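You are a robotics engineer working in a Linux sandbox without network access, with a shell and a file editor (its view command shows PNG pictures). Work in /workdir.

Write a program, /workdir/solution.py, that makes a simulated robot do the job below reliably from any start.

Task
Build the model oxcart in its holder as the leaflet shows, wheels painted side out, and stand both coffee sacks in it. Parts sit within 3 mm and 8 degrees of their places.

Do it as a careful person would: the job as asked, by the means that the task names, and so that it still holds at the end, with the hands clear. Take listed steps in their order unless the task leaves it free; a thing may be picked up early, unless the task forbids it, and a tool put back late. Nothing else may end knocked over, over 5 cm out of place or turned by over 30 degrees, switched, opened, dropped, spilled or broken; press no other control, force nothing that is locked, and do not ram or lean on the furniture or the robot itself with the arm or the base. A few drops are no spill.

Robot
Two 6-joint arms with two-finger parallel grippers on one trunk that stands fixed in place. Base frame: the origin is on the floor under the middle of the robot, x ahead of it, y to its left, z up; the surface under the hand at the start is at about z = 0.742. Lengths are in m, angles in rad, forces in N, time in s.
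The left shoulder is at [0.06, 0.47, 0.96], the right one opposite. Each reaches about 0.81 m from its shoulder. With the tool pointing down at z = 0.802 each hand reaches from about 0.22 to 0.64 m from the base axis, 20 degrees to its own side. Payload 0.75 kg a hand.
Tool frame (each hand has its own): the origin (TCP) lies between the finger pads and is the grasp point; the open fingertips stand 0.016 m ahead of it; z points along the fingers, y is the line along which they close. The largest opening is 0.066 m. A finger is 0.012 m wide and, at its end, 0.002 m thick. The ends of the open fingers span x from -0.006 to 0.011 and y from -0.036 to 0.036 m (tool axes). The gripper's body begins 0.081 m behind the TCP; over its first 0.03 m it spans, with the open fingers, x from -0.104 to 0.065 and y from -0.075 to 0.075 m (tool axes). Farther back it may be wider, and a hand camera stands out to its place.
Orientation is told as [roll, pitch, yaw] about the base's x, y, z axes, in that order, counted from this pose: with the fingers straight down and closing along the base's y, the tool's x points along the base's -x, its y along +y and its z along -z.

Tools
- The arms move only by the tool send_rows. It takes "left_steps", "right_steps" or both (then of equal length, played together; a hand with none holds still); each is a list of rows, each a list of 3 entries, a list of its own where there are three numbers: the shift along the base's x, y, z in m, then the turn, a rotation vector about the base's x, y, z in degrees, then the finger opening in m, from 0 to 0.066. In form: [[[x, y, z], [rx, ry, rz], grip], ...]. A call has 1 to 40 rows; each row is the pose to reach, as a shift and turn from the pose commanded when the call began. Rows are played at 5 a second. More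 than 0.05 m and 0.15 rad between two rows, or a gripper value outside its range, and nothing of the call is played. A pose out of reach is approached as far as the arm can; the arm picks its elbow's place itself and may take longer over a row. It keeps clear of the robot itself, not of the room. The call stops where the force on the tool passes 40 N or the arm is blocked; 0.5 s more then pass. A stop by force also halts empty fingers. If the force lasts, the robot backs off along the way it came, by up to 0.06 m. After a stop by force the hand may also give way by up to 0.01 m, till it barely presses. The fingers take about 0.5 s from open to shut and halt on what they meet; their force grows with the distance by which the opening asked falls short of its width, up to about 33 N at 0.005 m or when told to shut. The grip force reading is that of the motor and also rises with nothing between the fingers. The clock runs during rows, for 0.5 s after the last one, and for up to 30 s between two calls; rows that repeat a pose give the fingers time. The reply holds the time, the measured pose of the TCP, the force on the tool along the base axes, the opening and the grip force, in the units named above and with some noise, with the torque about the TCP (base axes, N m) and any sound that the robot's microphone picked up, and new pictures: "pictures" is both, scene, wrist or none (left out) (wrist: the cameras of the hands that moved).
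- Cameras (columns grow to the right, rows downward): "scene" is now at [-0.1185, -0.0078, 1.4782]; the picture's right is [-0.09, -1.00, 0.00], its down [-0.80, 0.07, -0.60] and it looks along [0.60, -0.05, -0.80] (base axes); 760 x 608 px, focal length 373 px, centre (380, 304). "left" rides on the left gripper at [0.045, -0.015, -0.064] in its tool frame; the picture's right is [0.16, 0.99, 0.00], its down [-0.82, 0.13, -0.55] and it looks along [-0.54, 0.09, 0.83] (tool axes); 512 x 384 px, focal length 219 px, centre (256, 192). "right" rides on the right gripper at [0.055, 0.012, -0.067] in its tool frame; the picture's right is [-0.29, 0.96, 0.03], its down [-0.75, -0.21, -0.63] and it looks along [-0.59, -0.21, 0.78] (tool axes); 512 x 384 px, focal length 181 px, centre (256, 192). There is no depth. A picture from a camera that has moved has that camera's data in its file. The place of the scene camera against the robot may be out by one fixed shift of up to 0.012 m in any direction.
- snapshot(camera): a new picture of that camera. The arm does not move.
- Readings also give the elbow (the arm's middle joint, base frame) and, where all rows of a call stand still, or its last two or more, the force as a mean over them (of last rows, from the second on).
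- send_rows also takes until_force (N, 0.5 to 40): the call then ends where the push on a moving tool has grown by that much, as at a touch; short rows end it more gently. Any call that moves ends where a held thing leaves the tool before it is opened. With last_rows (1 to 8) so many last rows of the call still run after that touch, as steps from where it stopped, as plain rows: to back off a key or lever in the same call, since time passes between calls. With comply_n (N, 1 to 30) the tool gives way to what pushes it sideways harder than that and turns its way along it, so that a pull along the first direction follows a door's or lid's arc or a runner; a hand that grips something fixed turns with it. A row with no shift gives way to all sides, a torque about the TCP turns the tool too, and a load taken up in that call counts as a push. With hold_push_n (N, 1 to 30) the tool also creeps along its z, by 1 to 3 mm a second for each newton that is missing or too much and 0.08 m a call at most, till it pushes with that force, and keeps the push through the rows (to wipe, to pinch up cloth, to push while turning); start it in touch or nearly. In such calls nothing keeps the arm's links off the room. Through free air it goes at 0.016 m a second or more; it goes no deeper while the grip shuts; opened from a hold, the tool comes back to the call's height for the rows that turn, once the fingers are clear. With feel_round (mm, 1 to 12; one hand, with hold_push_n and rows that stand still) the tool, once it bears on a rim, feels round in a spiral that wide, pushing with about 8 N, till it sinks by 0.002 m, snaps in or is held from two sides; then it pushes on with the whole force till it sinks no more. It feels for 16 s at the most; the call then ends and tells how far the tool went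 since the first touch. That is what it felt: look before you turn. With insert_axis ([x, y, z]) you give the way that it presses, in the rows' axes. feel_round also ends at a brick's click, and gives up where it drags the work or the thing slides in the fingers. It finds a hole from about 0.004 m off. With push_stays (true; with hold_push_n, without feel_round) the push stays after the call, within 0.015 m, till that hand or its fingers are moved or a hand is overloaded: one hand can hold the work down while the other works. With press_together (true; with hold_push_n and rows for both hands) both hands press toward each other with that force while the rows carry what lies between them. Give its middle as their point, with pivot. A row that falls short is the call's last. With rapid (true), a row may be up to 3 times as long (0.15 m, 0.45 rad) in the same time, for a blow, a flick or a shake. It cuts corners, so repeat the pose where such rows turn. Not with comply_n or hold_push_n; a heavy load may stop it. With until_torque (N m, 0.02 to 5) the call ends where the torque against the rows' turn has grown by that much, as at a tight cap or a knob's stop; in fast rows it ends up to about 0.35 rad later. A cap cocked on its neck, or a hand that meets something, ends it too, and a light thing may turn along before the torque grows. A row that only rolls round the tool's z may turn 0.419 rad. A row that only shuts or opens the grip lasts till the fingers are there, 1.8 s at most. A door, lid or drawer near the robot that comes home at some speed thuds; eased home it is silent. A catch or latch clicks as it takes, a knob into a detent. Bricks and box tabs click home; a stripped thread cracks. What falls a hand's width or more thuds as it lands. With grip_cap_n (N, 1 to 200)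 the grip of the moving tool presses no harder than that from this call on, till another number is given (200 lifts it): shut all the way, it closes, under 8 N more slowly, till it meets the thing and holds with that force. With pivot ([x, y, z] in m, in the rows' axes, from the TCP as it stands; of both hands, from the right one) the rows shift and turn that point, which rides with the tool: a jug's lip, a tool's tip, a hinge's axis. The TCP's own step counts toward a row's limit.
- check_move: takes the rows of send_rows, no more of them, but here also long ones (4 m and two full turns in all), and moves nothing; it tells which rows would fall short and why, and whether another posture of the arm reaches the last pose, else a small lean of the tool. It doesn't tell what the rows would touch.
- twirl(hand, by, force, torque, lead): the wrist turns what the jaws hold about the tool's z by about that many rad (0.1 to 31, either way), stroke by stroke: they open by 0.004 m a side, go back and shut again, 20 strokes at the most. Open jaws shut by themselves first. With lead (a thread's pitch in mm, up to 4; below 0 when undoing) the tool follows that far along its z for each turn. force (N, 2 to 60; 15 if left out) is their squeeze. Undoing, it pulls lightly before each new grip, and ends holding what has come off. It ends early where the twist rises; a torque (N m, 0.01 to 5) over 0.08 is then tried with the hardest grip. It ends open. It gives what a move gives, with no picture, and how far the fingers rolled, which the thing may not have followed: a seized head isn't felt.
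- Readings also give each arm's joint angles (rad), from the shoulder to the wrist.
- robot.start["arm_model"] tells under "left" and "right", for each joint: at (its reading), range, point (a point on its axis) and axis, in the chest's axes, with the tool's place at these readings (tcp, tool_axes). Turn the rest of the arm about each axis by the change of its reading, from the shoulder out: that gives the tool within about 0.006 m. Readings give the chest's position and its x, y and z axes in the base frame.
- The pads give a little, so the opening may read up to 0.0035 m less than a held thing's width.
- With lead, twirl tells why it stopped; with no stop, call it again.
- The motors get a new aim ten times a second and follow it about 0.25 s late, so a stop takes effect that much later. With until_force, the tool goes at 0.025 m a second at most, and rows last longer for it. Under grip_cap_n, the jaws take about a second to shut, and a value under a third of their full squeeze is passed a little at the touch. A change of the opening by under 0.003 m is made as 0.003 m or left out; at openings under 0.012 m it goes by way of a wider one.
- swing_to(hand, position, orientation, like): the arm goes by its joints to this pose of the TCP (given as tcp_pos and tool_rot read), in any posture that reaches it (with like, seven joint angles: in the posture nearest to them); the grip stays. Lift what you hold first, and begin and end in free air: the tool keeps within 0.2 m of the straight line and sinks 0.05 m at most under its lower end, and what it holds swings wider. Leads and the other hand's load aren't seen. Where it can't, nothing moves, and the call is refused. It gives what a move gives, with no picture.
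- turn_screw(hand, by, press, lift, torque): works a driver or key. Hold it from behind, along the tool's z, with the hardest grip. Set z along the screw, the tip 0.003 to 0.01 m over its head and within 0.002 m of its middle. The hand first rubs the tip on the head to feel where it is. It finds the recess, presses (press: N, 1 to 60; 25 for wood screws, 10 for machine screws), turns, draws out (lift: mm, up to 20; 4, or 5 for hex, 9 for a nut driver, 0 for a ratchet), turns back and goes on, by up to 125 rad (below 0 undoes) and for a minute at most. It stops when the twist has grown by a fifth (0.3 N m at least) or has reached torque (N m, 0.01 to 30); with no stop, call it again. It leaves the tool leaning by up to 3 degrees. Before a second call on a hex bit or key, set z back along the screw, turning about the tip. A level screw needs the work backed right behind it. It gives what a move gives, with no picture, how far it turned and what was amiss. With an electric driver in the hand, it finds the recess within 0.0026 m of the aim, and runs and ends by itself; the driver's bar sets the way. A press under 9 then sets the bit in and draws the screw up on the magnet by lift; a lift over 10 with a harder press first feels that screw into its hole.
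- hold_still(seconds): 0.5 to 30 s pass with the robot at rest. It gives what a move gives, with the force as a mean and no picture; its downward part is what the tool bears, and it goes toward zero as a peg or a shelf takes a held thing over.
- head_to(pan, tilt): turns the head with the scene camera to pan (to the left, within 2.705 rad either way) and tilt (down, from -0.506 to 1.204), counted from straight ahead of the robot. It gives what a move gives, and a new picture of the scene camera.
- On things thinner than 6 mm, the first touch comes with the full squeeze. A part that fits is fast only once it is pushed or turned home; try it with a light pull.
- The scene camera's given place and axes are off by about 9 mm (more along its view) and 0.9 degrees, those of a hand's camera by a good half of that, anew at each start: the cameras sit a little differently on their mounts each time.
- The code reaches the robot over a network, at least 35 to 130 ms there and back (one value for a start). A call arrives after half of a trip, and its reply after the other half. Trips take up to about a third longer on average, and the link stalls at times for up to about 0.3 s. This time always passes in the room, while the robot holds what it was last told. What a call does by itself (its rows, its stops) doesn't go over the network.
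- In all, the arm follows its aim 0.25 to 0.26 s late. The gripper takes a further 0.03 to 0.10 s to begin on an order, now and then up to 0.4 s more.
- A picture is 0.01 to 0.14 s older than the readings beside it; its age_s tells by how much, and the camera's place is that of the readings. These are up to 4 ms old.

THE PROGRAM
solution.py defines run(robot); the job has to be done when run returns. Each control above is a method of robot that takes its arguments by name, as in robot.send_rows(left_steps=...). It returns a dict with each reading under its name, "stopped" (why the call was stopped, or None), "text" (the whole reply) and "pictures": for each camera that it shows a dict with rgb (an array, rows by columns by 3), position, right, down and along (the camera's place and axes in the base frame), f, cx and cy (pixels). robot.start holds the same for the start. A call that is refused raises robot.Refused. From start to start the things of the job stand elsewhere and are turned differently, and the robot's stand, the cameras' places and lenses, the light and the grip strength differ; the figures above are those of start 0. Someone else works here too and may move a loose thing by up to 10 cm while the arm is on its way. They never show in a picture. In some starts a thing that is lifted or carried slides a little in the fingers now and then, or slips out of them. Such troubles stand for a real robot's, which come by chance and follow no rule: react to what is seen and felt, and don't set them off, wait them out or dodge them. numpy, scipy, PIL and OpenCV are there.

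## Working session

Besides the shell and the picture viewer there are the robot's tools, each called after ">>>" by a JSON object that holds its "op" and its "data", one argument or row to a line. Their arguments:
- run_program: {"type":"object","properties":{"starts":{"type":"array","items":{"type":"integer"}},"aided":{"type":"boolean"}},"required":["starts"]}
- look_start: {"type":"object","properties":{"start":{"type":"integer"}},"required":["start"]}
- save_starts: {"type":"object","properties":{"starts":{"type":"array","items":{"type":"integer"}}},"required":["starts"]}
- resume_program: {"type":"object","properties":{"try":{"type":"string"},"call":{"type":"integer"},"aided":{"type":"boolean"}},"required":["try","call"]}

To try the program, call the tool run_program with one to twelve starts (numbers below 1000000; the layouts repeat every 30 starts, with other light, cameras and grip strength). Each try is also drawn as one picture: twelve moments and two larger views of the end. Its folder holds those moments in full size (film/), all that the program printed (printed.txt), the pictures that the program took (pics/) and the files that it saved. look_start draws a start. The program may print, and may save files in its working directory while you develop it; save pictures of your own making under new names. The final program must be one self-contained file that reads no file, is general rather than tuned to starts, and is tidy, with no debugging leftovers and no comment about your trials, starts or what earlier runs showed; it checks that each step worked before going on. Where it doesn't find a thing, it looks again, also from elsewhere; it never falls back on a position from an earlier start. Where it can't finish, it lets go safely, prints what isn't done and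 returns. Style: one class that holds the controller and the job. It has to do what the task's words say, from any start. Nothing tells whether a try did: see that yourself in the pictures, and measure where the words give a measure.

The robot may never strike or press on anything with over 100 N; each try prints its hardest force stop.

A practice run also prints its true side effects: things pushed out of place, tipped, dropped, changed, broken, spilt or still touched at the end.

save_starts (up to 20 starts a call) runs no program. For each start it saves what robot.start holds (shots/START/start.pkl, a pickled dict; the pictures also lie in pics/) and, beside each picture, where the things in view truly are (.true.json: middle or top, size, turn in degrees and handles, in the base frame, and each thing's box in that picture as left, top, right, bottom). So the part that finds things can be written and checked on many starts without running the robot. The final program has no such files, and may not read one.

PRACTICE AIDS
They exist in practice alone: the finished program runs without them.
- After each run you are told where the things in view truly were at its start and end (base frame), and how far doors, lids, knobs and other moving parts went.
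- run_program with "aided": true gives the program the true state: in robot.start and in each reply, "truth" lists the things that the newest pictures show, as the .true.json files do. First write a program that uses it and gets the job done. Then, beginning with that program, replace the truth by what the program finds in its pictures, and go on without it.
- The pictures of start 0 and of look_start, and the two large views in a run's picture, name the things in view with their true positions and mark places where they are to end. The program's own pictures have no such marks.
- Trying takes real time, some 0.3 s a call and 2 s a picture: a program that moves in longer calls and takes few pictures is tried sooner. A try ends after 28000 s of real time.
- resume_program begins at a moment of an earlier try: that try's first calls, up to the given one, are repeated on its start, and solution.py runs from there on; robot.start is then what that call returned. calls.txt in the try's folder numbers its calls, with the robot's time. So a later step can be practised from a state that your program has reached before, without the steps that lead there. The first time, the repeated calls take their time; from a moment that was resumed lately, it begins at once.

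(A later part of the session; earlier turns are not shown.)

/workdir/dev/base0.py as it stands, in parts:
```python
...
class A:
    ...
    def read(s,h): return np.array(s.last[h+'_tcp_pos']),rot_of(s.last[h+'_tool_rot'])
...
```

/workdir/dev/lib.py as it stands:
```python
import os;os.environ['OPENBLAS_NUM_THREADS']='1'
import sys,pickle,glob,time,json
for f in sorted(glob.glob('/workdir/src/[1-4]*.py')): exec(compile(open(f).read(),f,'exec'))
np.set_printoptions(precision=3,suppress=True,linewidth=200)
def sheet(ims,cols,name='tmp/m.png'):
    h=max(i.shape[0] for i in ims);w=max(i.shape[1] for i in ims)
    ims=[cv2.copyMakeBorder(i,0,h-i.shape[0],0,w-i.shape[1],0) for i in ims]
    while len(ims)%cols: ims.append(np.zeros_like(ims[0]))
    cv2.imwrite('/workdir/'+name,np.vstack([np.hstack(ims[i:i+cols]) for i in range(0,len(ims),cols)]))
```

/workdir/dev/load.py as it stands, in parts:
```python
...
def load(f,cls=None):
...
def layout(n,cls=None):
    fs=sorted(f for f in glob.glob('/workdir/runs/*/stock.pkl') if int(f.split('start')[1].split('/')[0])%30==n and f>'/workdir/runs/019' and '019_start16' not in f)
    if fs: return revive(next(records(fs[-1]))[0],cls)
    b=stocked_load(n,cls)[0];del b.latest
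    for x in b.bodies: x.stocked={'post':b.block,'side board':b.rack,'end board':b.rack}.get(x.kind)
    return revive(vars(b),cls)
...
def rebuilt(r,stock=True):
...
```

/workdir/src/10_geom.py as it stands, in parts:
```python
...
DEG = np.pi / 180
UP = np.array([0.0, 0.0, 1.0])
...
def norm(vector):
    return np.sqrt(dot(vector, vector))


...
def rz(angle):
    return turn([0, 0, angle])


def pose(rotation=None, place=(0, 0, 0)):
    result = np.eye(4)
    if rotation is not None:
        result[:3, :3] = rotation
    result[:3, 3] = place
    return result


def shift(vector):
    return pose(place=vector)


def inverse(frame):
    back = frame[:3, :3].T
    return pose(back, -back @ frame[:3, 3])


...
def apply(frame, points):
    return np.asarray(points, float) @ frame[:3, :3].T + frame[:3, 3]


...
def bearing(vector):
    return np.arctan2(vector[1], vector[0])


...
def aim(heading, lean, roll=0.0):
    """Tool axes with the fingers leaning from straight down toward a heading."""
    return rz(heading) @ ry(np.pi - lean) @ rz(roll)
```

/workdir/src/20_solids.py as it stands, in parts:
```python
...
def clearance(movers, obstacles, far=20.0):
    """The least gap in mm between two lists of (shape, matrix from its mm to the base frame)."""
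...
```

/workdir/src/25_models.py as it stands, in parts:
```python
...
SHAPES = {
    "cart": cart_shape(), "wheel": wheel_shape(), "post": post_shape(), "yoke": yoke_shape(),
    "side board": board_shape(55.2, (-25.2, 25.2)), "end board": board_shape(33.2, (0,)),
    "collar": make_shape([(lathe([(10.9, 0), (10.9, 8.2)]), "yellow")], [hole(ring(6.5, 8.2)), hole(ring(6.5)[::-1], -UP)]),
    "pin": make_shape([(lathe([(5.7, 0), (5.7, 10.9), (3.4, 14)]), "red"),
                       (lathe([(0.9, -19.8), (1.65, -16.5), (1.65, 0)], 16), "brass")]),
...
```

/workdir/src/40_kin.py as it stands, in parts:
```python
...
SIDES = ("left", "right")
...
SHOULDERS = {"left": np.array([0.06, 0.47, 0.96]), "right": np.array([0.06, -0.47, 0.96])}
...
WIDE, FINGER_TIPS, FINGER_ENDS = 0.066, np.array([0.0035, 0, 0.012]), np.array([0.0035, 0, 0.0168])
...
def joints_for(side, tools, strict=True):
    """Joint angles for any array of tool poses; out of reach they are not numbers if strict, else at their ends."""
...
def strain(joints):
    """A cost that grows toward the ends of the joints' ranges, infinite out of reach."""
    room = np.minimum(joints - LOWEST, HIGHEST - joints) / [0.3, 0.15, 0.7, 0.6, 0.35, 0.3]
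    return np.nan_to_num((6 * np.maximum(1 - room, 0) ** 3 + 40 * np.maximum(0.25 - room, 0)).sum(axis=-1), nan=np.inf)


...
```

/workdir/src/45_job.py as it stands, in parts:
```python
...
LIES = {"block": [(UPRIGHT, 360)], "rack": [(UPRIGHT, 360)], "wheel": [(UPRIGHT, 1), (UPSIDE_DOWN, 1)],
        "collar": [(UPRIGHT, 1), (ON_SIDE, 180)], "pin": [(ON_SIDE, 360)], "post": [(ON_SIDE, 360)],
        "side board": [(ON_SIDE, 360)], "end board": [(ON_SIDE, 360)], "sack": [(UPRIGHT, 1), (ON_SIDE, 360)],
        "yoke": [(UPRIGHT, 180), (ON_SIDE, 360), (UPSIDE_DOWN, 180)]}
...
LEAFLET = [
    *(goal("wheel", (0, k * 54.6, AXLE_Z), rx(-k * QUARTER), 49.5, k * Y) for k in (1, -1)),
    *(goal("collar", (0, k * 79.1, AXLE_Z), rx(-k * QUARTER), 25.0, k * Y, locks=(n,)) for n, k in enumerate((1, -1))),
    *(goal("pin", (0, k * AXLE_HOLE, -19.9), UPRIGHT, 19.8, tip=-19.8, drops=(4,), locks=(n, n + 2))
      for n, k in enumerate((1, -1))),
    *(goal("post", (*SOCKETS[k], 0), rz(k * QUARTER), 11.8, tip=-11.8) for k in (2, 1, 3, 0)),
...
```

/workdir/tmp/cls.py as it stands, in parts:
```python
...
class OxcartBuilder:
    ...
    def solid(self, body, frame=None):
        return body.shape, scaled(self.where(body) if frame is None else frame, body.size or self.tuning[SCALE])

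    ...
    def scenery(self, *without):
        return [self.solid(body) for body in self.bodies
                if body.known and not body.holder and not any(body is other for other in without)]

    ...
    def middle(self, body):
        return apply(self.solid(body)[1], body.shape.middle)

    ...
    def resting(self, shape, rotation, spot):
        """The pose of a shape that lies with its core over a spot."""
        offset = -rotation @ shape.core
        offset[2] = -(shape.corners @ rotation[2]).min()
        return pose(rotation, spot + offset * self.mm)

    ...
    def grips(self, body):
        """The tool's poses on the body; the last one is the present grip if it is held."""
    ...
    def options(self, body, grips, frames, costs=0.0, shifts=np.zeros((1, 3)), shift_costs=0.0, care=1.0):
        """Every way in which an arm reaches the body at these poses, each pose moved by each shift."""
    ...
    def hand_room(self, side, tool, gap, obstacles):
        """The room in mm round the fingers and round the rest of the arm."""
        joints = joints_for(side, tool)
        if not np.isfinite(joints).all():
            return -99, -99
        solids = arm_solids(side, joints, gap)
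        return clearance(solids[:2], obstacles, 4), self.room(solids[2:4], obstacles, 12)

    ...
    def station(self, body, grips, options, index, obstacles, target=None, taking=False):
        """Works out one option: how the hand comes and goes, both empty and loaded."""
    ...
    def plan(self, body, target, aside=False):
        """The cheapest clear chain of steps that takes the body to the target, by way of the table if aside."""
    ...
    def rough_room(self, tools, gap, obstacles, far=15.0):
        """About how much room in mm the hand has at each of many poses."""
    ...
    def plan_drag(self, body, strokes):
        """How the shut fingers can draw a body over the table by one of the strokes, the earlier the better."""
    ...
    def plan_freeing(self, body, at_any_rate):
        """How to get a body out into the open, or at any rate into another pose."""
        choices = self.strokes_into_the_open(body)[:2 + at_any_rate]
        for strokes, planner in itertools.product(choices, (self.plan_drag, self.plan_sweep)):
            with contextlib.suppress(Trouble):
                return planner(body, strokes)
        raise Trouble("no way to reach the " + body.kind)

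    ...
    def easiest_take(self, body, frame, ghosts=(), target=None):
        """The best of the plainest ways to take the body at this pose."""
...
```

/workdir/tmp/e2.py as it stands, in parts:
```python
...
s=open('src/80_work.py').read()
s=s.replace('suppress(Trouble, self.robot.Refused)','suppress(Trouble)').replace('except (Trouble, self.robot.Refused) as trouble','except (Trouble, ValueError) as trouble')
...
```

```bash
cd /workdir && cat src/10_geom.py | sed -n 1,99p | grep -n "def \|^[A-Z]" ; grep -n -A6 "^def aim" src/10_geom.py; cat src/20_solids.py | sed -n '/^def distance_to/,$p'; cat > tmp/a3.py <<'E'
exec(open('/workdir/dev/load.py').read())
import time
class B(OxcartBuilder):
    def touches(s,tools,stroke,obstacles):
        for side in SIDES:
            cost = sum(strain(joints_for(side, shift(way) @ tools)) / 2 for way in (0, stroke));i=np.flatnonzero(np.isfinite(cost))
            r=[s.rough_room(shift(w)@tools[i[:800]],0,obstacles) for w in (0,stroke)]
            print(side,len(i),[(x>2).sum() for x in r],[x.max() for x in r],(np.minimum(*r)>2).sum())
        o=super().touches(tools,stroke,obstacles);print(len(o),(tools[0]@np.r_[FINGER_ENDS,1])[2]-s.table);return o
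b=rebuilt('041_295');b.__class__=B;x=[x for x in b.bodies if x.kind=='collar'][0]
x.pose[:2,3]=.464,.038;print(x.pose,b.table)
for L,a in ((.045,-120),(.07,-100)):
    try: c=b.plan_drag(x,[rz(a*DEG)@[L,0,0]]);print('ok')
    except Trouble: print('-')
E
OPENBLAS_NUM_THREADS=1 python tmp/a3.py
```

```text
10:MM = 0.001
11:DEG = np.pi / 180
12:UP = np.array([0.0, 0.0, 1.0])
17:def dot(a, b):
21:def norm(vector):
25:def grey(colours):
29:def turn(vector):
33:def turn_vector(rotation):
42:def rx(angle):
46:def ry(angle):
50:def rz(angle):
54:def pose(rotation=None, place=(0, 0, 0)):
62:def shift(vector):
66:def inverse(frame):
71:def nudged(frame, twist):
76:def twist_between(start, end):
80:def apply(frame, points):
84:def unit(vector):
88:def wrap(angle, period=2 * np.pi):
92:def bearing(vector):
96:def aim(heading, lean, roll=0.0):
96:def aim(heading, lean, roll=0.0):
97-    """Tool axes with the fingers leaning from straight down toward a heading."""
98-    return rz(heading) @ ry(np.pi - lean) @ rz(roll)
99-
def distance_to(shape, points):
    """A lower bound of the points' distance from the shape, negative inside."""
    reach = points @ shape.planes[:, :3].T + shape.planes[:, 3]
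    return np.maximum.reduceat(reach, shape.firsts, axis=1).min(axis=1)


def clearance(movers, obstacles, far=20.0):
    """The least gap in mm between two lists of (shape, matrix from its mm to the base frame)."""
    middles = np.array([apply(matrix, shape.middle) for shape, matrix in movers])
    radii = np.array([1.1 * shape.radius for shape, _ in movers])
    for other, other_matrix in obstacles:
        back = np.linalg.inv(other_matrix)
        apart = norm(np.maximum(np.abs(apply(back, middles) - other.middle) - other.half, 0)) - radii
        for index in np.flatnonzero(apart < far):
            shape, relative = movers[index][0], back @ movers[index][1]
            for solid, points in ((other, apply(relative, shape.probes)),
                                  (shape, apply(np.linalg.inv(relative), other.probes))):
                points = points[(np.abs(points - solid.middle) < solid.half + max(far, 0)).all(axis=1)]
                if len(points):
                    far = min(far, distance_to(solid, points).min())
    return far


def cast(shape, starts, ends, swell=0.0):
    """How far along each line it first meets the shape, from 0 to 1; 1 where it doesn't."""
    starts, rays = np.broadcast_arrays(np.float32(starts), np.float32(ends - starts))
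    nearest = np.clip(dot(shape.middle - starts, rays) / dot(rays, rays), 0, 1)
    passing = np.flatnonzero(norm(starts + rays * nearest[:, None] - shape.middle) < shape.radius + swell)
    result, planes = np.ones(len(rays)), np.float32(shape.planes.T)
    for first in range(0, len(passing), 2000):
        near = passing[first:first + 2000]
        slope = rays[near] @ planes[:3] + 1e-9
        crossing = (swell - starts[near] @ planes[:3] - planes[3]) / slope
        enter = np.maximum.reduceat(np.where(slope < 0, crossing, 0), shape.firsts, axis=1)
        leave = np.minimum.reduceat(np.where(slope > 0, crossing, 1), shape.firsts, axis=1)
        result[near] = np.where(enter < leave, enter, 1).min(axis=1)
    return result


def free_way(solids, starts, ends):
    """The same for lines in the base frame and a list of solids."""
    backs = [(shape, np.linalg.inv(matrix)) for shape, matrix in solids]
    return np.min([cast(shape, apply(back, starts), apply(back, ends)) for shape, back in backs], axis=0)


SMOOTH, CREASE, MARK = range(3)
COLOURS = {"plain": (120, 120, 120), "black": (35, 35, 33), "hole": (60, 30, 15), "orange": (205, 100, 25),
           "blue": (40, 65, 130), "yellow": (210, 165, 35), "red": (165, 45, 30), "brass": (140, 105, 25),
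           "pale": (185, 135, 65), "brown": (105, 62, 45), "burlap": (135, 108, 58), "white": (210, 205, 190)}
PAINTS, PALETTE = list(COLOURS), np.array(list(COLOURS.values()), np.float32)

[[ 1.    0.04 -0.    0.46]
 [-0.04  1.   -0.    0.04]
 [ 0.    0.    1.    0.73]
 [ 0.    0.    0.    1.  ]] 0.7342450793137535
left 6409 [1, 176] [3.6180076057761035, 14.990510226997044] 1
right 4625 [107, 336] [11.8104457302348, 15.0] 29
12 0.004727013563044058
-
left 5143 [0, 164] [1.337300579093668, 15.0] 0
right 4586 [108, 293] [13.012069899690712, 15.0] 33
12 0.004727013563044058
-
```

```bash
cd /workdir && cat > tmp/a3.py <<'E'
exec(open('/workdir/dev/load.py').read())
import time
class B(OxcartBuilder):
    def touches(s,tools,stroke,obstacles):
        o=super().touches(tools,stroke,obstacles)
        for arm,t in o:
            print(arm.side,'head %d lean %d camup %.1f'%(bearing(t[:3,2])/DEG,np.arccos(-t[2,2])/DEG,t[2,0]),[np.round(s.hand_room(arm.side,shift(w)@t,0,obstacles)).tolist() for w in (0*UP,.008*UP,.038*UP,.008*UP-.03*t[:3,2],stroke/2,stroke,stroke+.038*UP)],joints_for(arm.side,t))
        return o
b=rebuilt('041_295');b.__class__=B;x=[x for x in b.bodies if x.kind=='collar'][0]
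x.pose[:2,3]=.464,.038
for L,a in ((.045,-120),):
    try: c=b.plan_drag(x,[rz(a*DEG)@[L,0,0]]);print('ok')
    except Trouble: print('-')
E
OPENBLAS_NUM_THREADS=1 python tmp/a3.py
```

```text
right head 36 lean 33 camup -0.4 [[-8.0, 12.0], [-8.0, 12.0], [-5.0, 12.0], [-4.0, 12.0], [-8.0, 12.0], [4.0, 4.0], [2.0, 12.0]] [ 0.95  0.97  1.16 -0.37  0.48  1.43]
right head 78 lean 39 camup 0.4 [[-9.0, 6.0], [-8.0, 10.0], [-5.0, 12.0], [-5.0, 12.0], [-6.0, -2.0], [4.0, -11.0], [1.0, 11.0]] [0.79 0.98 1.2  0.81 0.5  2.77]
right head 20 lean 38 camup 0.4 [[-7.0, 5.0], [-8.0, 7.0], [-5.0, 12.0], [-2.0, 12.0], [-3.0, 2.0], [4.0, 5.0], [1.0, 12.0]] [ 1.03  1.    1.15 -0.79  0.58 -2.71]
right head 91 lean 35 camup 0.4 [[-7.0, -3.0], [-8.0, -1.0], [-4.0, 12.0], [-4.0, 12.0], [-7.0, -7.0], [4.0, 5.0], [0.0, 12.0]] [0.75 1.06 1.   0.68 0.76 2.7 ]
right head 91 lean 36 camup 0.6 [[-12.0, 1.0], [-7.0, 2.0], [-0.0, 12.0], [-1.0, 6.0], [1.0, 3.0], [4.0, -2.0], [0.0, 11.0]] [0.75 1.06 1.   0.7  0.76 1.63]
right head 91 lean 34 camup 0.4 [[-7.0, -5.0], [-8.0, -2.0], [-4.0, 12.0], [-4.0, 12.0], [-7.0, -6.0], [4.0, -2.0], [1.0, 12.0]] [0.76 1.07 0.98 0.64 0.78 2.64]
right head 77 lean 35 camup -0.5 [[-9.0, 8.0], [-7.0, 11.0], [-5.0, 12.0], [-5.0, 12.0], [-7.0, 12.0], [4.0, 5.0], [0.0, 12.0]] [ 0.79  1.    1.11  0.61  0.57 -0.46]
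right head 19 lean 49 camup 0.2 [[-1.0, -2.0], [-4.0, 0.0], [-4.0, 12.0], [4, 12], [4.0, -8.0], [4.0, 1.0], [4.0, 12.0]] [ 1.07  1.    1.27 -1.33  0.55 -2.67]
right head 100 lean 42 camup 0.3 [[-6.0, -5.0], [-7.0, -0.0], [-1.0, 5.0], [2.0, -0.0], [-1.0, -7.0], [4.0, -4.0], [1.0, 9.0]] [0.7  1.11 0.94 0.86 0.87 2.73]
right head 19 lean 52 camup -0.4 [[-1.0, 3.0], [-2.0, 11.0], [-5.0, 12.0], [4, 12], [4.0, 3.0], [4.0, 3.0], [3.0, 12.0]] [ 1.08  1.02  1.27 -1.44  0.57  0.89]
right head 31 lean 38 camup -0.4 [[-8.0, 9.0], [-7.0, 12.0], [-5.0, 12.0], [-5.0, 12.0], [-6.0, 12.0], [4.0, 3.0], [2.0, 12.0]] [ 0.98  0.96  1.22 -0.69  0.43  1.81]
right head 78 lean 31 camup -0.4 [[-8.0, 11.0], [-8.0, 12.0], [-4.0, 12.0], [-4.0, 12.0], [-7.0, 12.0], [2.0, 3.0], [-1.0, 12.0]] [ 0.8   1.03  1.03  0.48  0.66 -0.18]
-
```

```bash
cd /workdir && sed -n '1,/^def distance_to/p' src/20_solids.py; cat > tmp/a4.py <<'E'
exec(open('/workdir/dev/load.py').read())
im=np.full((1400,1200,3),255,np.uint8)
P=lambda p:tuple(np.int32([(0.6-p[1])*1e3,(0.8-p[0])*1e3]))
Q=lambda p:tuple(np.int32([600-p[1]*1.3,1020-p[0]*1.3]))
G={}
for n in range(30):
    b=layout(n)
    cv2.circle(im,P(b.cart.pose[:3,3]),3,(0,0,0),-1)
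    for x in b.bodies:
        if x.kind in('pin','collar','yoke','wheel','sack') and x.known:
            c={'pin':(0,0,255),'collar':(0,190,190),'yoke':(255,0,255),'wheel':(255,0,0),'sack':(0,150,0)}[x.kind];m=b.middle(x);cv2.circle(im,P(m),4,c,-1)
            l=apply(inverse(b.cart.pose),m)/b.mm
            if abs(l[0]+20)<260: cv2.circle(im,Q(l),4,c,-1)
            if x.kind in('pin','collar'):
                for o in b.bodies:
                    if o is not x and o.known and not o.stocked and o.kind!='base plate': G.setdefault(o.kind,[]).append(clearance([b.solid(x)],[b.solid(o)],99))
for pts,_ in SHAPES['cart'].solids: cv2.polylines(im,[cv2.convexHull(np.array([Q(p) for p in pts]))],True,(0,0,0),1)
for s in SHOULDERS.values():
    for r in (600,700): cv2.circle(im[:700],P(s),r,(200,200,200),1)
for k,v in G.items(): print(k,np.sort(v)[:10].round())
cv2.imwrite('tmp/m.png',im)
E
OPENBLAS_NUM_THREADS=1 python tmp/a4.py
```

```text
# ---------------------------------------------------------------- shapes (in mm)

def ring(radius, z=0.0, count=24, x=0.0, y=0.0):
    a = (np.arange(count) + 0.5) * 2 * np.pi / count
    return np.c_[x + radius * np.cos(a), y + radius * np.sin(a), np.full(count, z)]


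def box(xs, ys, zs):
    spans = [(-s, s) if np.isscalar(s) else s for s in (xs, ys, zs)]
    return np.array(list(itertools.product(*spans)), float)


def lathe(profile, count=24):
    return np.vstack([ring(radius, z, count) for radius, z in profile])


def slab(outline, half):
    return np.array([(x, y, z) for x, z in outline for y in (-half, half)], float)


def hull(points):
    """The bounding planes of a convex solid, and its edges with their two face normals."""
    mesh = ConvexHull(points)
    planes, edges = mesh.equations, []
    for face, neighbours in enumerate(mesh.neighbors):
        for corner, other in enumerate(neighbours):
            if other > face and planes[face, :3] @ planes[other, :3] < 0.99999:
                a, b = points[np.delete(mesh.simplices[face], corner)]
                edges.append((a, b, planes[face, :3], planes[other, :3]))
    return np.unique(planes.round(5), axis=0), edges


def make_shape(solids, marks=(), spacing=1.0):
    """A model made of painted convex solids and of outlines drawn on their faces.

    A mark is (outline, face normal, paint inside, paint around), counter-clockwise about the normal.
    """
    hulls = [hull(points) for points, _ in solids]
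    rows = []

    def sample(a, b, first, second, outward, kind, paint, owner, around="plain"):
        length = norm(b - a)
        count = max(1, round(length / spacing))
        shared = np.r_[(b - a) / length, first, second, outward, length / count, kind, PAINTS.index(paint), owner,
                       PAINTS.index(around)]
        rows.append(np.c_[a + np.outer((np.arange(count) + 0.5) / count, b - a), np.tile(shared, (count, 1))])

    for owner, ((_, paint), (_, edges)) in enumerate(zip(solids, hulls)):
        for a, b, first, second in edges:
            kind = CREASE if first @ second < 0.6 and paint != "black" else SMOOTH
            sample(a, b, first, second, unit(first + second), kind, paint, owner)
    for outline, normal, paint, around in marks:
        for a, b in zip(outline, np.roll(outline, -1, axis=0)):
            sample(a, b, normal, normal, unit(np.cross(b - a, normal)), MARK, paint, -1, around)
    rows = np.vstack(rows)
    planes = np.vstack([h[0] for h in hulls])
    firsts = np.cumsum([0] + [len(h[0]) for h in hulls[:-1]])
    outside = np.maximum.reduceat(rows[:, :3] @ planes[:, :3].T + planes[:, 3], firsts, axis=1)
    owner = rows[:, 18].astype(int)
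    outside[np.arange(len(rows)), owner] = 1
    rows = rows[(outside.min(axis=1) > 0.05) | (owner < 0)]
    corners = np.vstack([points for points, _ in solids])
    middle = (corners.min(axis=0) + corners.max(axis=0)) / 2
    probes = np.vstack([corners, rows[:, :3]])
    probes = probes[np.unique((probes / (2 + spacing)).round(), axis=0, return_index=True)[1]]
    return Record(solids=solids, planes=planes, firsts=firsts, middle=middle, corners=corners,
                  half=corners.max(axis=0) - middle, probes=probes, core=solids[0][0].mean(axis=0),
                  radius=norm(corners - middle).max(), at=rows[:, :3], along=rows[:, 3:6],
                  first=rows[:, 6:9], second=rows[:, 9:12], outward=rows[:, 12:15], length=rows[:, 15],
                  kind=rows[:, 16].astype(int), paint=rows[:, 17].astype(int), around=rows[:, 19].astype(int),
                  rank=np.arange(len(rows)) * 0.6180339887 % 1)


def distance_to(shape, points):
cart [-0.  1.  1.  1.  1.  1.  5.  5.  7.  8.]
leaflet [15. 38. 42. 56. 57. 64. 69. 75. 76. 78.]
block [20. 23. 24. 25. 27. 27. 28. 34. 36. 36.]
rack [37. 39. 48. 49. 56. 60. 61. 65. 68. 72.]
wheel [16. 16. 18. 33. 37. 37. 38. 40. 41. 42.]
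yoke [15. 21. 28. 39. 42. 44. 46. 51. 56. 61.]
sack [18. 19. 23. 45. 47. 48. 57. 57. 60. 61.]
collar [17. 19. 22. 25. 25. 25. 27. 32. 35. 35.]
pin [17. 19. 22. 25. 27. 31. 31. 32. 32. 32.]
```

View /workdir/tmp/m.png

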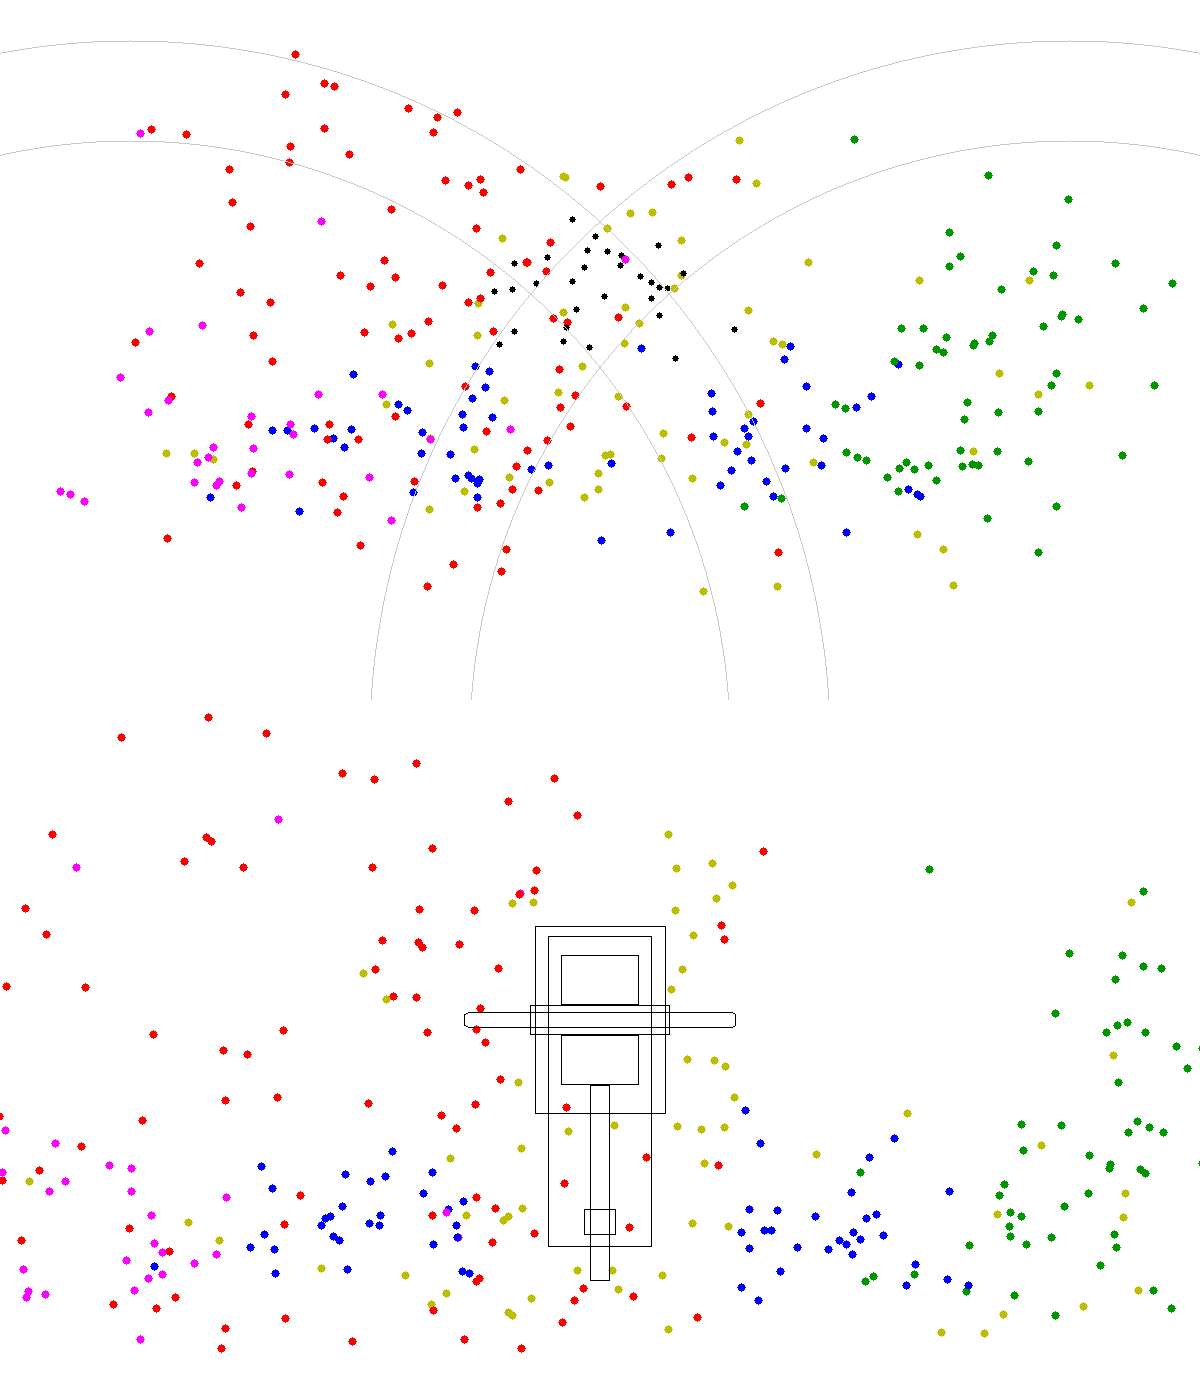

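```bash
cd /workdir && cat > tmp/a1.py <<'E'
exec(open('/workdir/dev/load.py').read())
import time
print({k:len(v.probes) for k,v in SHAPES.items()})
b=rebuilt('041_295');x=[x for x in b.bodies if x.kind=='collar'][0];n=0;t0=time.time();ob=b.scenery(x)
for P in ((.487,.037),(.464,.038)):
    p=np.r_[P,b.table+.005];print(P,'heading rows, lean cols: best room over rolls')
    leans=range(20,61,5)
    for side in SIDES:
      for h in range(-15,120,15):
        row=[]
        for l in leans:
            T=np.array([pose(aim(h*DEG,l*DEG,r*DEG),p)@shift(-FINGER_ENDS) for r in range(0,360,10)])
            ok=np.isfinite(strain(joints_for(side,T)))
            R=[min(np.add(b.hand_room(side,t,0,ob),(0,-3))) for t in T[ok]];n+=len(R)
            row.append('    .    ' if not ok.any() else '%3.0f@%3d/%d'%(max(R),np.flatnonzero(ok)[np.argmax(R)]*10,min(9,(np.array(R)>0).sum())))
        if any('/' in r for r in row): print(side[0],'%4d'%h,' '.join(row))
print((time.time()-t0)/n)
E
OPENBLAS_NUM_THREADS=1 python tmp/a1.py
```

```text
{'cart': 1813, 'wheel': 912, 'post': 277, 'yoke': 322, 'side board': 307, 'end board': 211, 'collar': 128, 'pin': 116, 'sack': 764, 'block': 456, 'rack': 364, 'leaflet': 423, 'base plate': 360, 'finger tip': 198, 'finger': 212, 'palm': 330, 'forearm': 272, 'upper arm': 138}
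(0.487, 0.037) heading rows, lean cols: best room over rolls
l  -15  -7@160/0  -8@180/0  -8@160/0 -10@ 20/0 -13@  0/0 -14@  0/0 -19@  0/0 -22@ 80/0 -20@130/0
l    0 -10@350/0 -10@180/0 -10@ 80/0 -10@ 90/0  -9@110/0 -10@ 90/0 -11@ 90/0 -11@ 90/0 -14@ 50/0
l   15  -9@200/0 -11@200/0  -8@290/0  -4@110/0  -4@290/0  -8@270/0  -9@ 40/0  -8@ 50/0  -8@320/0
l   30  -7@200/0 -10@300/0 -11@320/0     .         .         .         .         .         .    
r    0     .         .         .         .      -9@110/0 -10@120/0 -11@ 60/0     .         .    
r   15     .     -11@200/0  -8@290/0  -6@100/0  -4@290/0  -8@280/0  -9@ 40/0  -8@ 50/0  -8@320/0
r   30  -7@200/0  -8@180/0 -10@180/0  -7@300/0  -3@300/0  -4@300/0 -10@350/0  -9@ 30/0  -8@ 20/0
r   45  -5@ 50/0  -6@210/0  -7@220/0  -7@230/0  -6@260/0     .         .      -4@320/0     .    
r   60  -1@ 60/0  -3@ 60/0  -5@ 70/0  -5@250/0  -5@ 90/0  -4@100/0     .      -1@310/0  -4@320/0
r   75     .       1@ 60/1  -1@ 60/0  -2@110/0  -3@100/0  -2@280/0  -2@300/0  -1@320/0  -4@  0/0
r   90     .         .       4@260/5   0@350/1  -3@340/0  -2@310/0  -3@300/0  -5@ 20/0  -5@ 10/0
(0.464, 0.038) heading rows, lean cols: best room over rolls
l  -15  -7@160/0  -8@350/0  -8@  0/0  -9@350/0 -13@ 10/0 -14@160/0 -13@  0/0 -14@ 70/0 -14@340/0
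l    0  -8@100/0  -8@100/0  -9@100/0  -8@110/0  -8@100/0  -7@100/0  -5@110/0  -6@130/0  -5@330/0
l   15  -5@110/0  -7@110/0  -7@110/0  -6@210/0  -5@140/0  -4@150/0  -2@310/0   0@320/1  -4@320/0
l   30  -2@120/0  -5@120/0  -6@140/0  -6@140/0  -6@230/0  -4@230/0     .         .         .    
r    0     .         .     -10@ 90/0  -8@110/0  -8@110/0  -7@100/0  -5@110/0  -6@300/0 -13@ 50/0
r   15  -5@110/0  -7@110/0  -7@110/0  -6@210/0  -5@140/0  -4@150/0  -1@300/0   0@320/1  -4@320/0
r   30  -2@120/0  -5@120/0  -6@150/0  -6@140/0  -6@230/0  -4@230/0  -2@230/0  -1@ 40/0  -3@  0/0
r   45  -3@140/0  -2@140/0  -5@140/0  -6@120/0  -6@220/0     .         .      -5@ 10/0     .    
r   60  -5@150/0  -4@170/0  -2@330/0  -2@330/0  -4@340/0     .         .      -2@  0/0  -3@  0/0
r   75  -6@160/0  -7@180/0  -7@ 90/0  -5@110/0  -3@140/0  -2@330/0  -2@340/0  -0@340/0  -4@  0/0
r   90  -6@180/0  -6@ 80/0  -7@ 80/0  -5@110/0  -4@120/0  -3@130/0  -4@320/0  -1@330/0  -7@  0/0
r  105     .         .      -6@280/0  -3@290/0  -4@130/0  -3@130/0  -3@130/0  -5@320/0     .    
0.0027350090485134364
```

```bash
cd /workdir && rm -rf src_bak8 && cp -r src src_bak8 && cat > dev/free_mc.py <<'E'
# free_mc.py make | run FROM STEP : small parts at random hard spots, freed with ideal strokes
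exec(open('/workdir/dev/load.py').read())
import time
F='/workdir/tmp/hard.pkl'
def setup(n,kind,frame):
    b=layout(n);x=[x for x in b.bodies if x.kind==kind][0];x.pose=frame;x.known=True;return b,x
if sys.argv[1]=='make':
    rng=np.random.default_rng(0);out=[];tot=0
    for n in range(30):
        b=layout(n);k=0
        while k<14:
            kind=('pin','collar')[k%2];x=[x for x in b.bodies if x.kind==kind][0];old=x.pose
            l=np.r_[rng.uniform(-210,170),rng.uniform(-110,110),0];p=apply(b.cart.pose,l*b.mm)
            on=-174<l[0]<64 and abs(l[1])<39;p[2]=b.table+on*6.3*b.mm
            f=b.resting(x.shape,rz(rng.uniform(0,7))@LIES[kind][0][0],p)
            if min(norm((p-s)[:2]) for s in SHOULDERS.values())>.73 or clearance([b.solid(x,shift(.001*UP)@f)],[b.solid(b.cart)])<0 or clearance([b.solid(x,f)],b.scenery(x,b.cart))<15: continue
            k+=1;tot+=1;x.pose=f
            if np.isinf(b.easiest_take(x,f).cost): out.append((n,kind,f,l))
            x.pose=old
    print(len(out),'of',tot);pickle.dump(out,open(F,'wb'))
elif sys.argv[1]=='run':
    H=pickle.load(open(F,'rb'))
    for i in eval(sys.argv[2]):
        n,kind,f,l=H[i];b,x=setup(n,kind,f);t=time.time();s='';target=[g for g in LEAFLET if g.kind==kind][0]
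        for r in range(5):
            g=b.grips(x);o=b.options(x,g,[x.pose]);ob=b.scenery(x)
            if any(np.isfinite(b.station(x,g,o,j,ob,None,True).cost) for j in np.argsort(o.cost)): s+=' OK';break
            try: st=b.plan_freeing(x,False)
            except Trouble: s+=' FAIL';break
            if st.arm: k=st.stroke;s+=' d'
            else:
                k=-b.cart.pose[:3,:3]@st.target.way*st.target.depth*b.mm;s+=' s%d'%round(np.arcsin(min(abs(st.target.rotation[2,0]),1))/DEG)
                try: s+='/%d'%len(b.plan(st.yoke,st.target))
                except Trouble: s+='/noyoke'
            s+='(%d,%d)'%(round(norm(k)*1e3),round(bearing(k)/DEG));x.pose=shift(k)@x.pose
            c=apply(inverse(b.cart.pose),b.middle(x))/b.mm;on=-174<c[0]<64 and abs(c[1])<39
            x.pose[2,3]+=b.table+on*6.3*b.mm-apply(b.solid(x)[1],x.shape.corners)[:,2].min()
        else: s+=' LOOP'
        print(i,n,kind,l[:2].round(),int(1e3*min(norm((f[:3,3]-q)[:2]) for q in SHOULDERS.values())),s,int(time.time()-t),flush=True)
E
time OPENBLAS_NUM_THREADS=1 python dev/free_mc.py make; grep -n "YOKE_END\|rough_room" src/*
```

```text
202 of 420
src/25_models.py:56:YOKE_END = np.array([66.2, 0, 11])
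src/70_plan.py:254:    def rough_room(self, tools, gap, obstacles, far=15.0):
src/70_plan.py:273:            rooms = np.minimum(*(self.rough_room(shift(way) @ tools[index], 0, obstacles) for way in (0, stroke)))
src/70_plan.py:313:            return np.exp(self.rough_room(tools, 0.03, obstacles, 10) / 4).sum()
src/70_plan.py:332:            frame, shares = end @ shift(-YOKE_END * self.mm), np.linspace(0, 1, 12)
real	1m4.085s
user	1m3.284s
sys	0m0.237s
```

```bash
cd /workdir && export OPENBLAS_NUM_THREADS=1; (timeout 570 python dev/free_mc.py run "range(0,202,10)" > tmp/mc0a.txt 2>&1 & timeout 570 python dev/free_mc.py run "range(5,202,10)" > tmp/mc0b.txt 2>&1; wait); sort -n tmp/mc0a.txt tmp/mc0b.txt
```

```text
0 0 collar [-96. -17.] 577  d(110,-140) FAIL 16
5 0 collar [-79. -15.] 590  d(110,-140) FAIL 16
10 1 pin [154. -29.] 711  s90/2(109,100) OK 5
15 2 pin [ 10. -67.] 649  FAIL 36
20 2 collar [-27.  69.] 528  OK 1
25 3 pin [-182.   -5.] 456  FAIL 61
30 4 collar [132. -35.] 680  d(25,-120) OK 13
35 5 pin [-144.   19.] 437  OK 1
40 5 pin [146. -25.] 683  s90/2(109,80) OK 5
45 6 collar [-47.  75.] 610  OK 0
50 7 collar [92. 19.] 665  d(110,80) OK 3
55 8 collar [-65. -56.] 467  OK 1
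60 9 pin [-163.   26.] 524  OK 2
65 9 pin [ 15. -64.] 626  FAIL 33
70 10 collar [-86.  15.] 533  d(110,100) FAIL 15
75 11 collar [107.  58.] 721  d(25,-160) d(25,120) s90/2(69,180) OK 35
80 11 collar [  18. -104.] 678  d(70,-160) OK 4
85 12 pin [-182.   40.] 424  OK 0
90 13 pin [-87.  -4.] 567  d(25,100) OK 69
95 14 collar [ 88. -26.] 729  s90/2(109,80) OK 17
100 15 pin [-108.  -29.] 573  OK 0
105 15 collar [-90.   7.] 563  d(110,140) OK 8
110 15 pin [107. -39.] 711  s90/2(109,100) OK 4
115 16 collar [ 8. 60.] 577  OK 1
120 17 pin [-144.  -24.] 561  OK 1
125 17 pin [133.  87.] 720  s90/2(44,180) FAIL 11
130 18 pin [143. -39.] 703  s90/noyoke(109,-140) OK 39
135 20 collar [-165.  -27.] 508  OK 0
140 21 pin [100.  -6.] 687  s90/3(109,-100) OK 5
145 21 pin [ 87. -11.] 667  s90/3(24,-100) OK 24
150 22 pin [ -8. -79.] 606  FAIL 19
155 23 collar [-20. -55.] 636  d(110,-80) OK 4
160 24 pin [107. -14.] 680  s90/3(109,-120) OK 6
165 24 collar [64. 55.] 691  FAIL 30
170 25 pin [58.  9.] 584  FAIL 34
175 26 pin [125. -97.] 728  s90/3(109,180) d(70,140) OK 32
180 26 pin [60. 77.] 693  s90/2(109,140) OK 8
185 27 collar [-192.  -19.] 503  OK 2
190 28 pin [16. 75.] 656  FAIL 60
195 29 pin [ 72. -66.] 690  s90/3(24,-140) FAIL 35
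200 29 collar [-66.  60.] 544  OK 0
```

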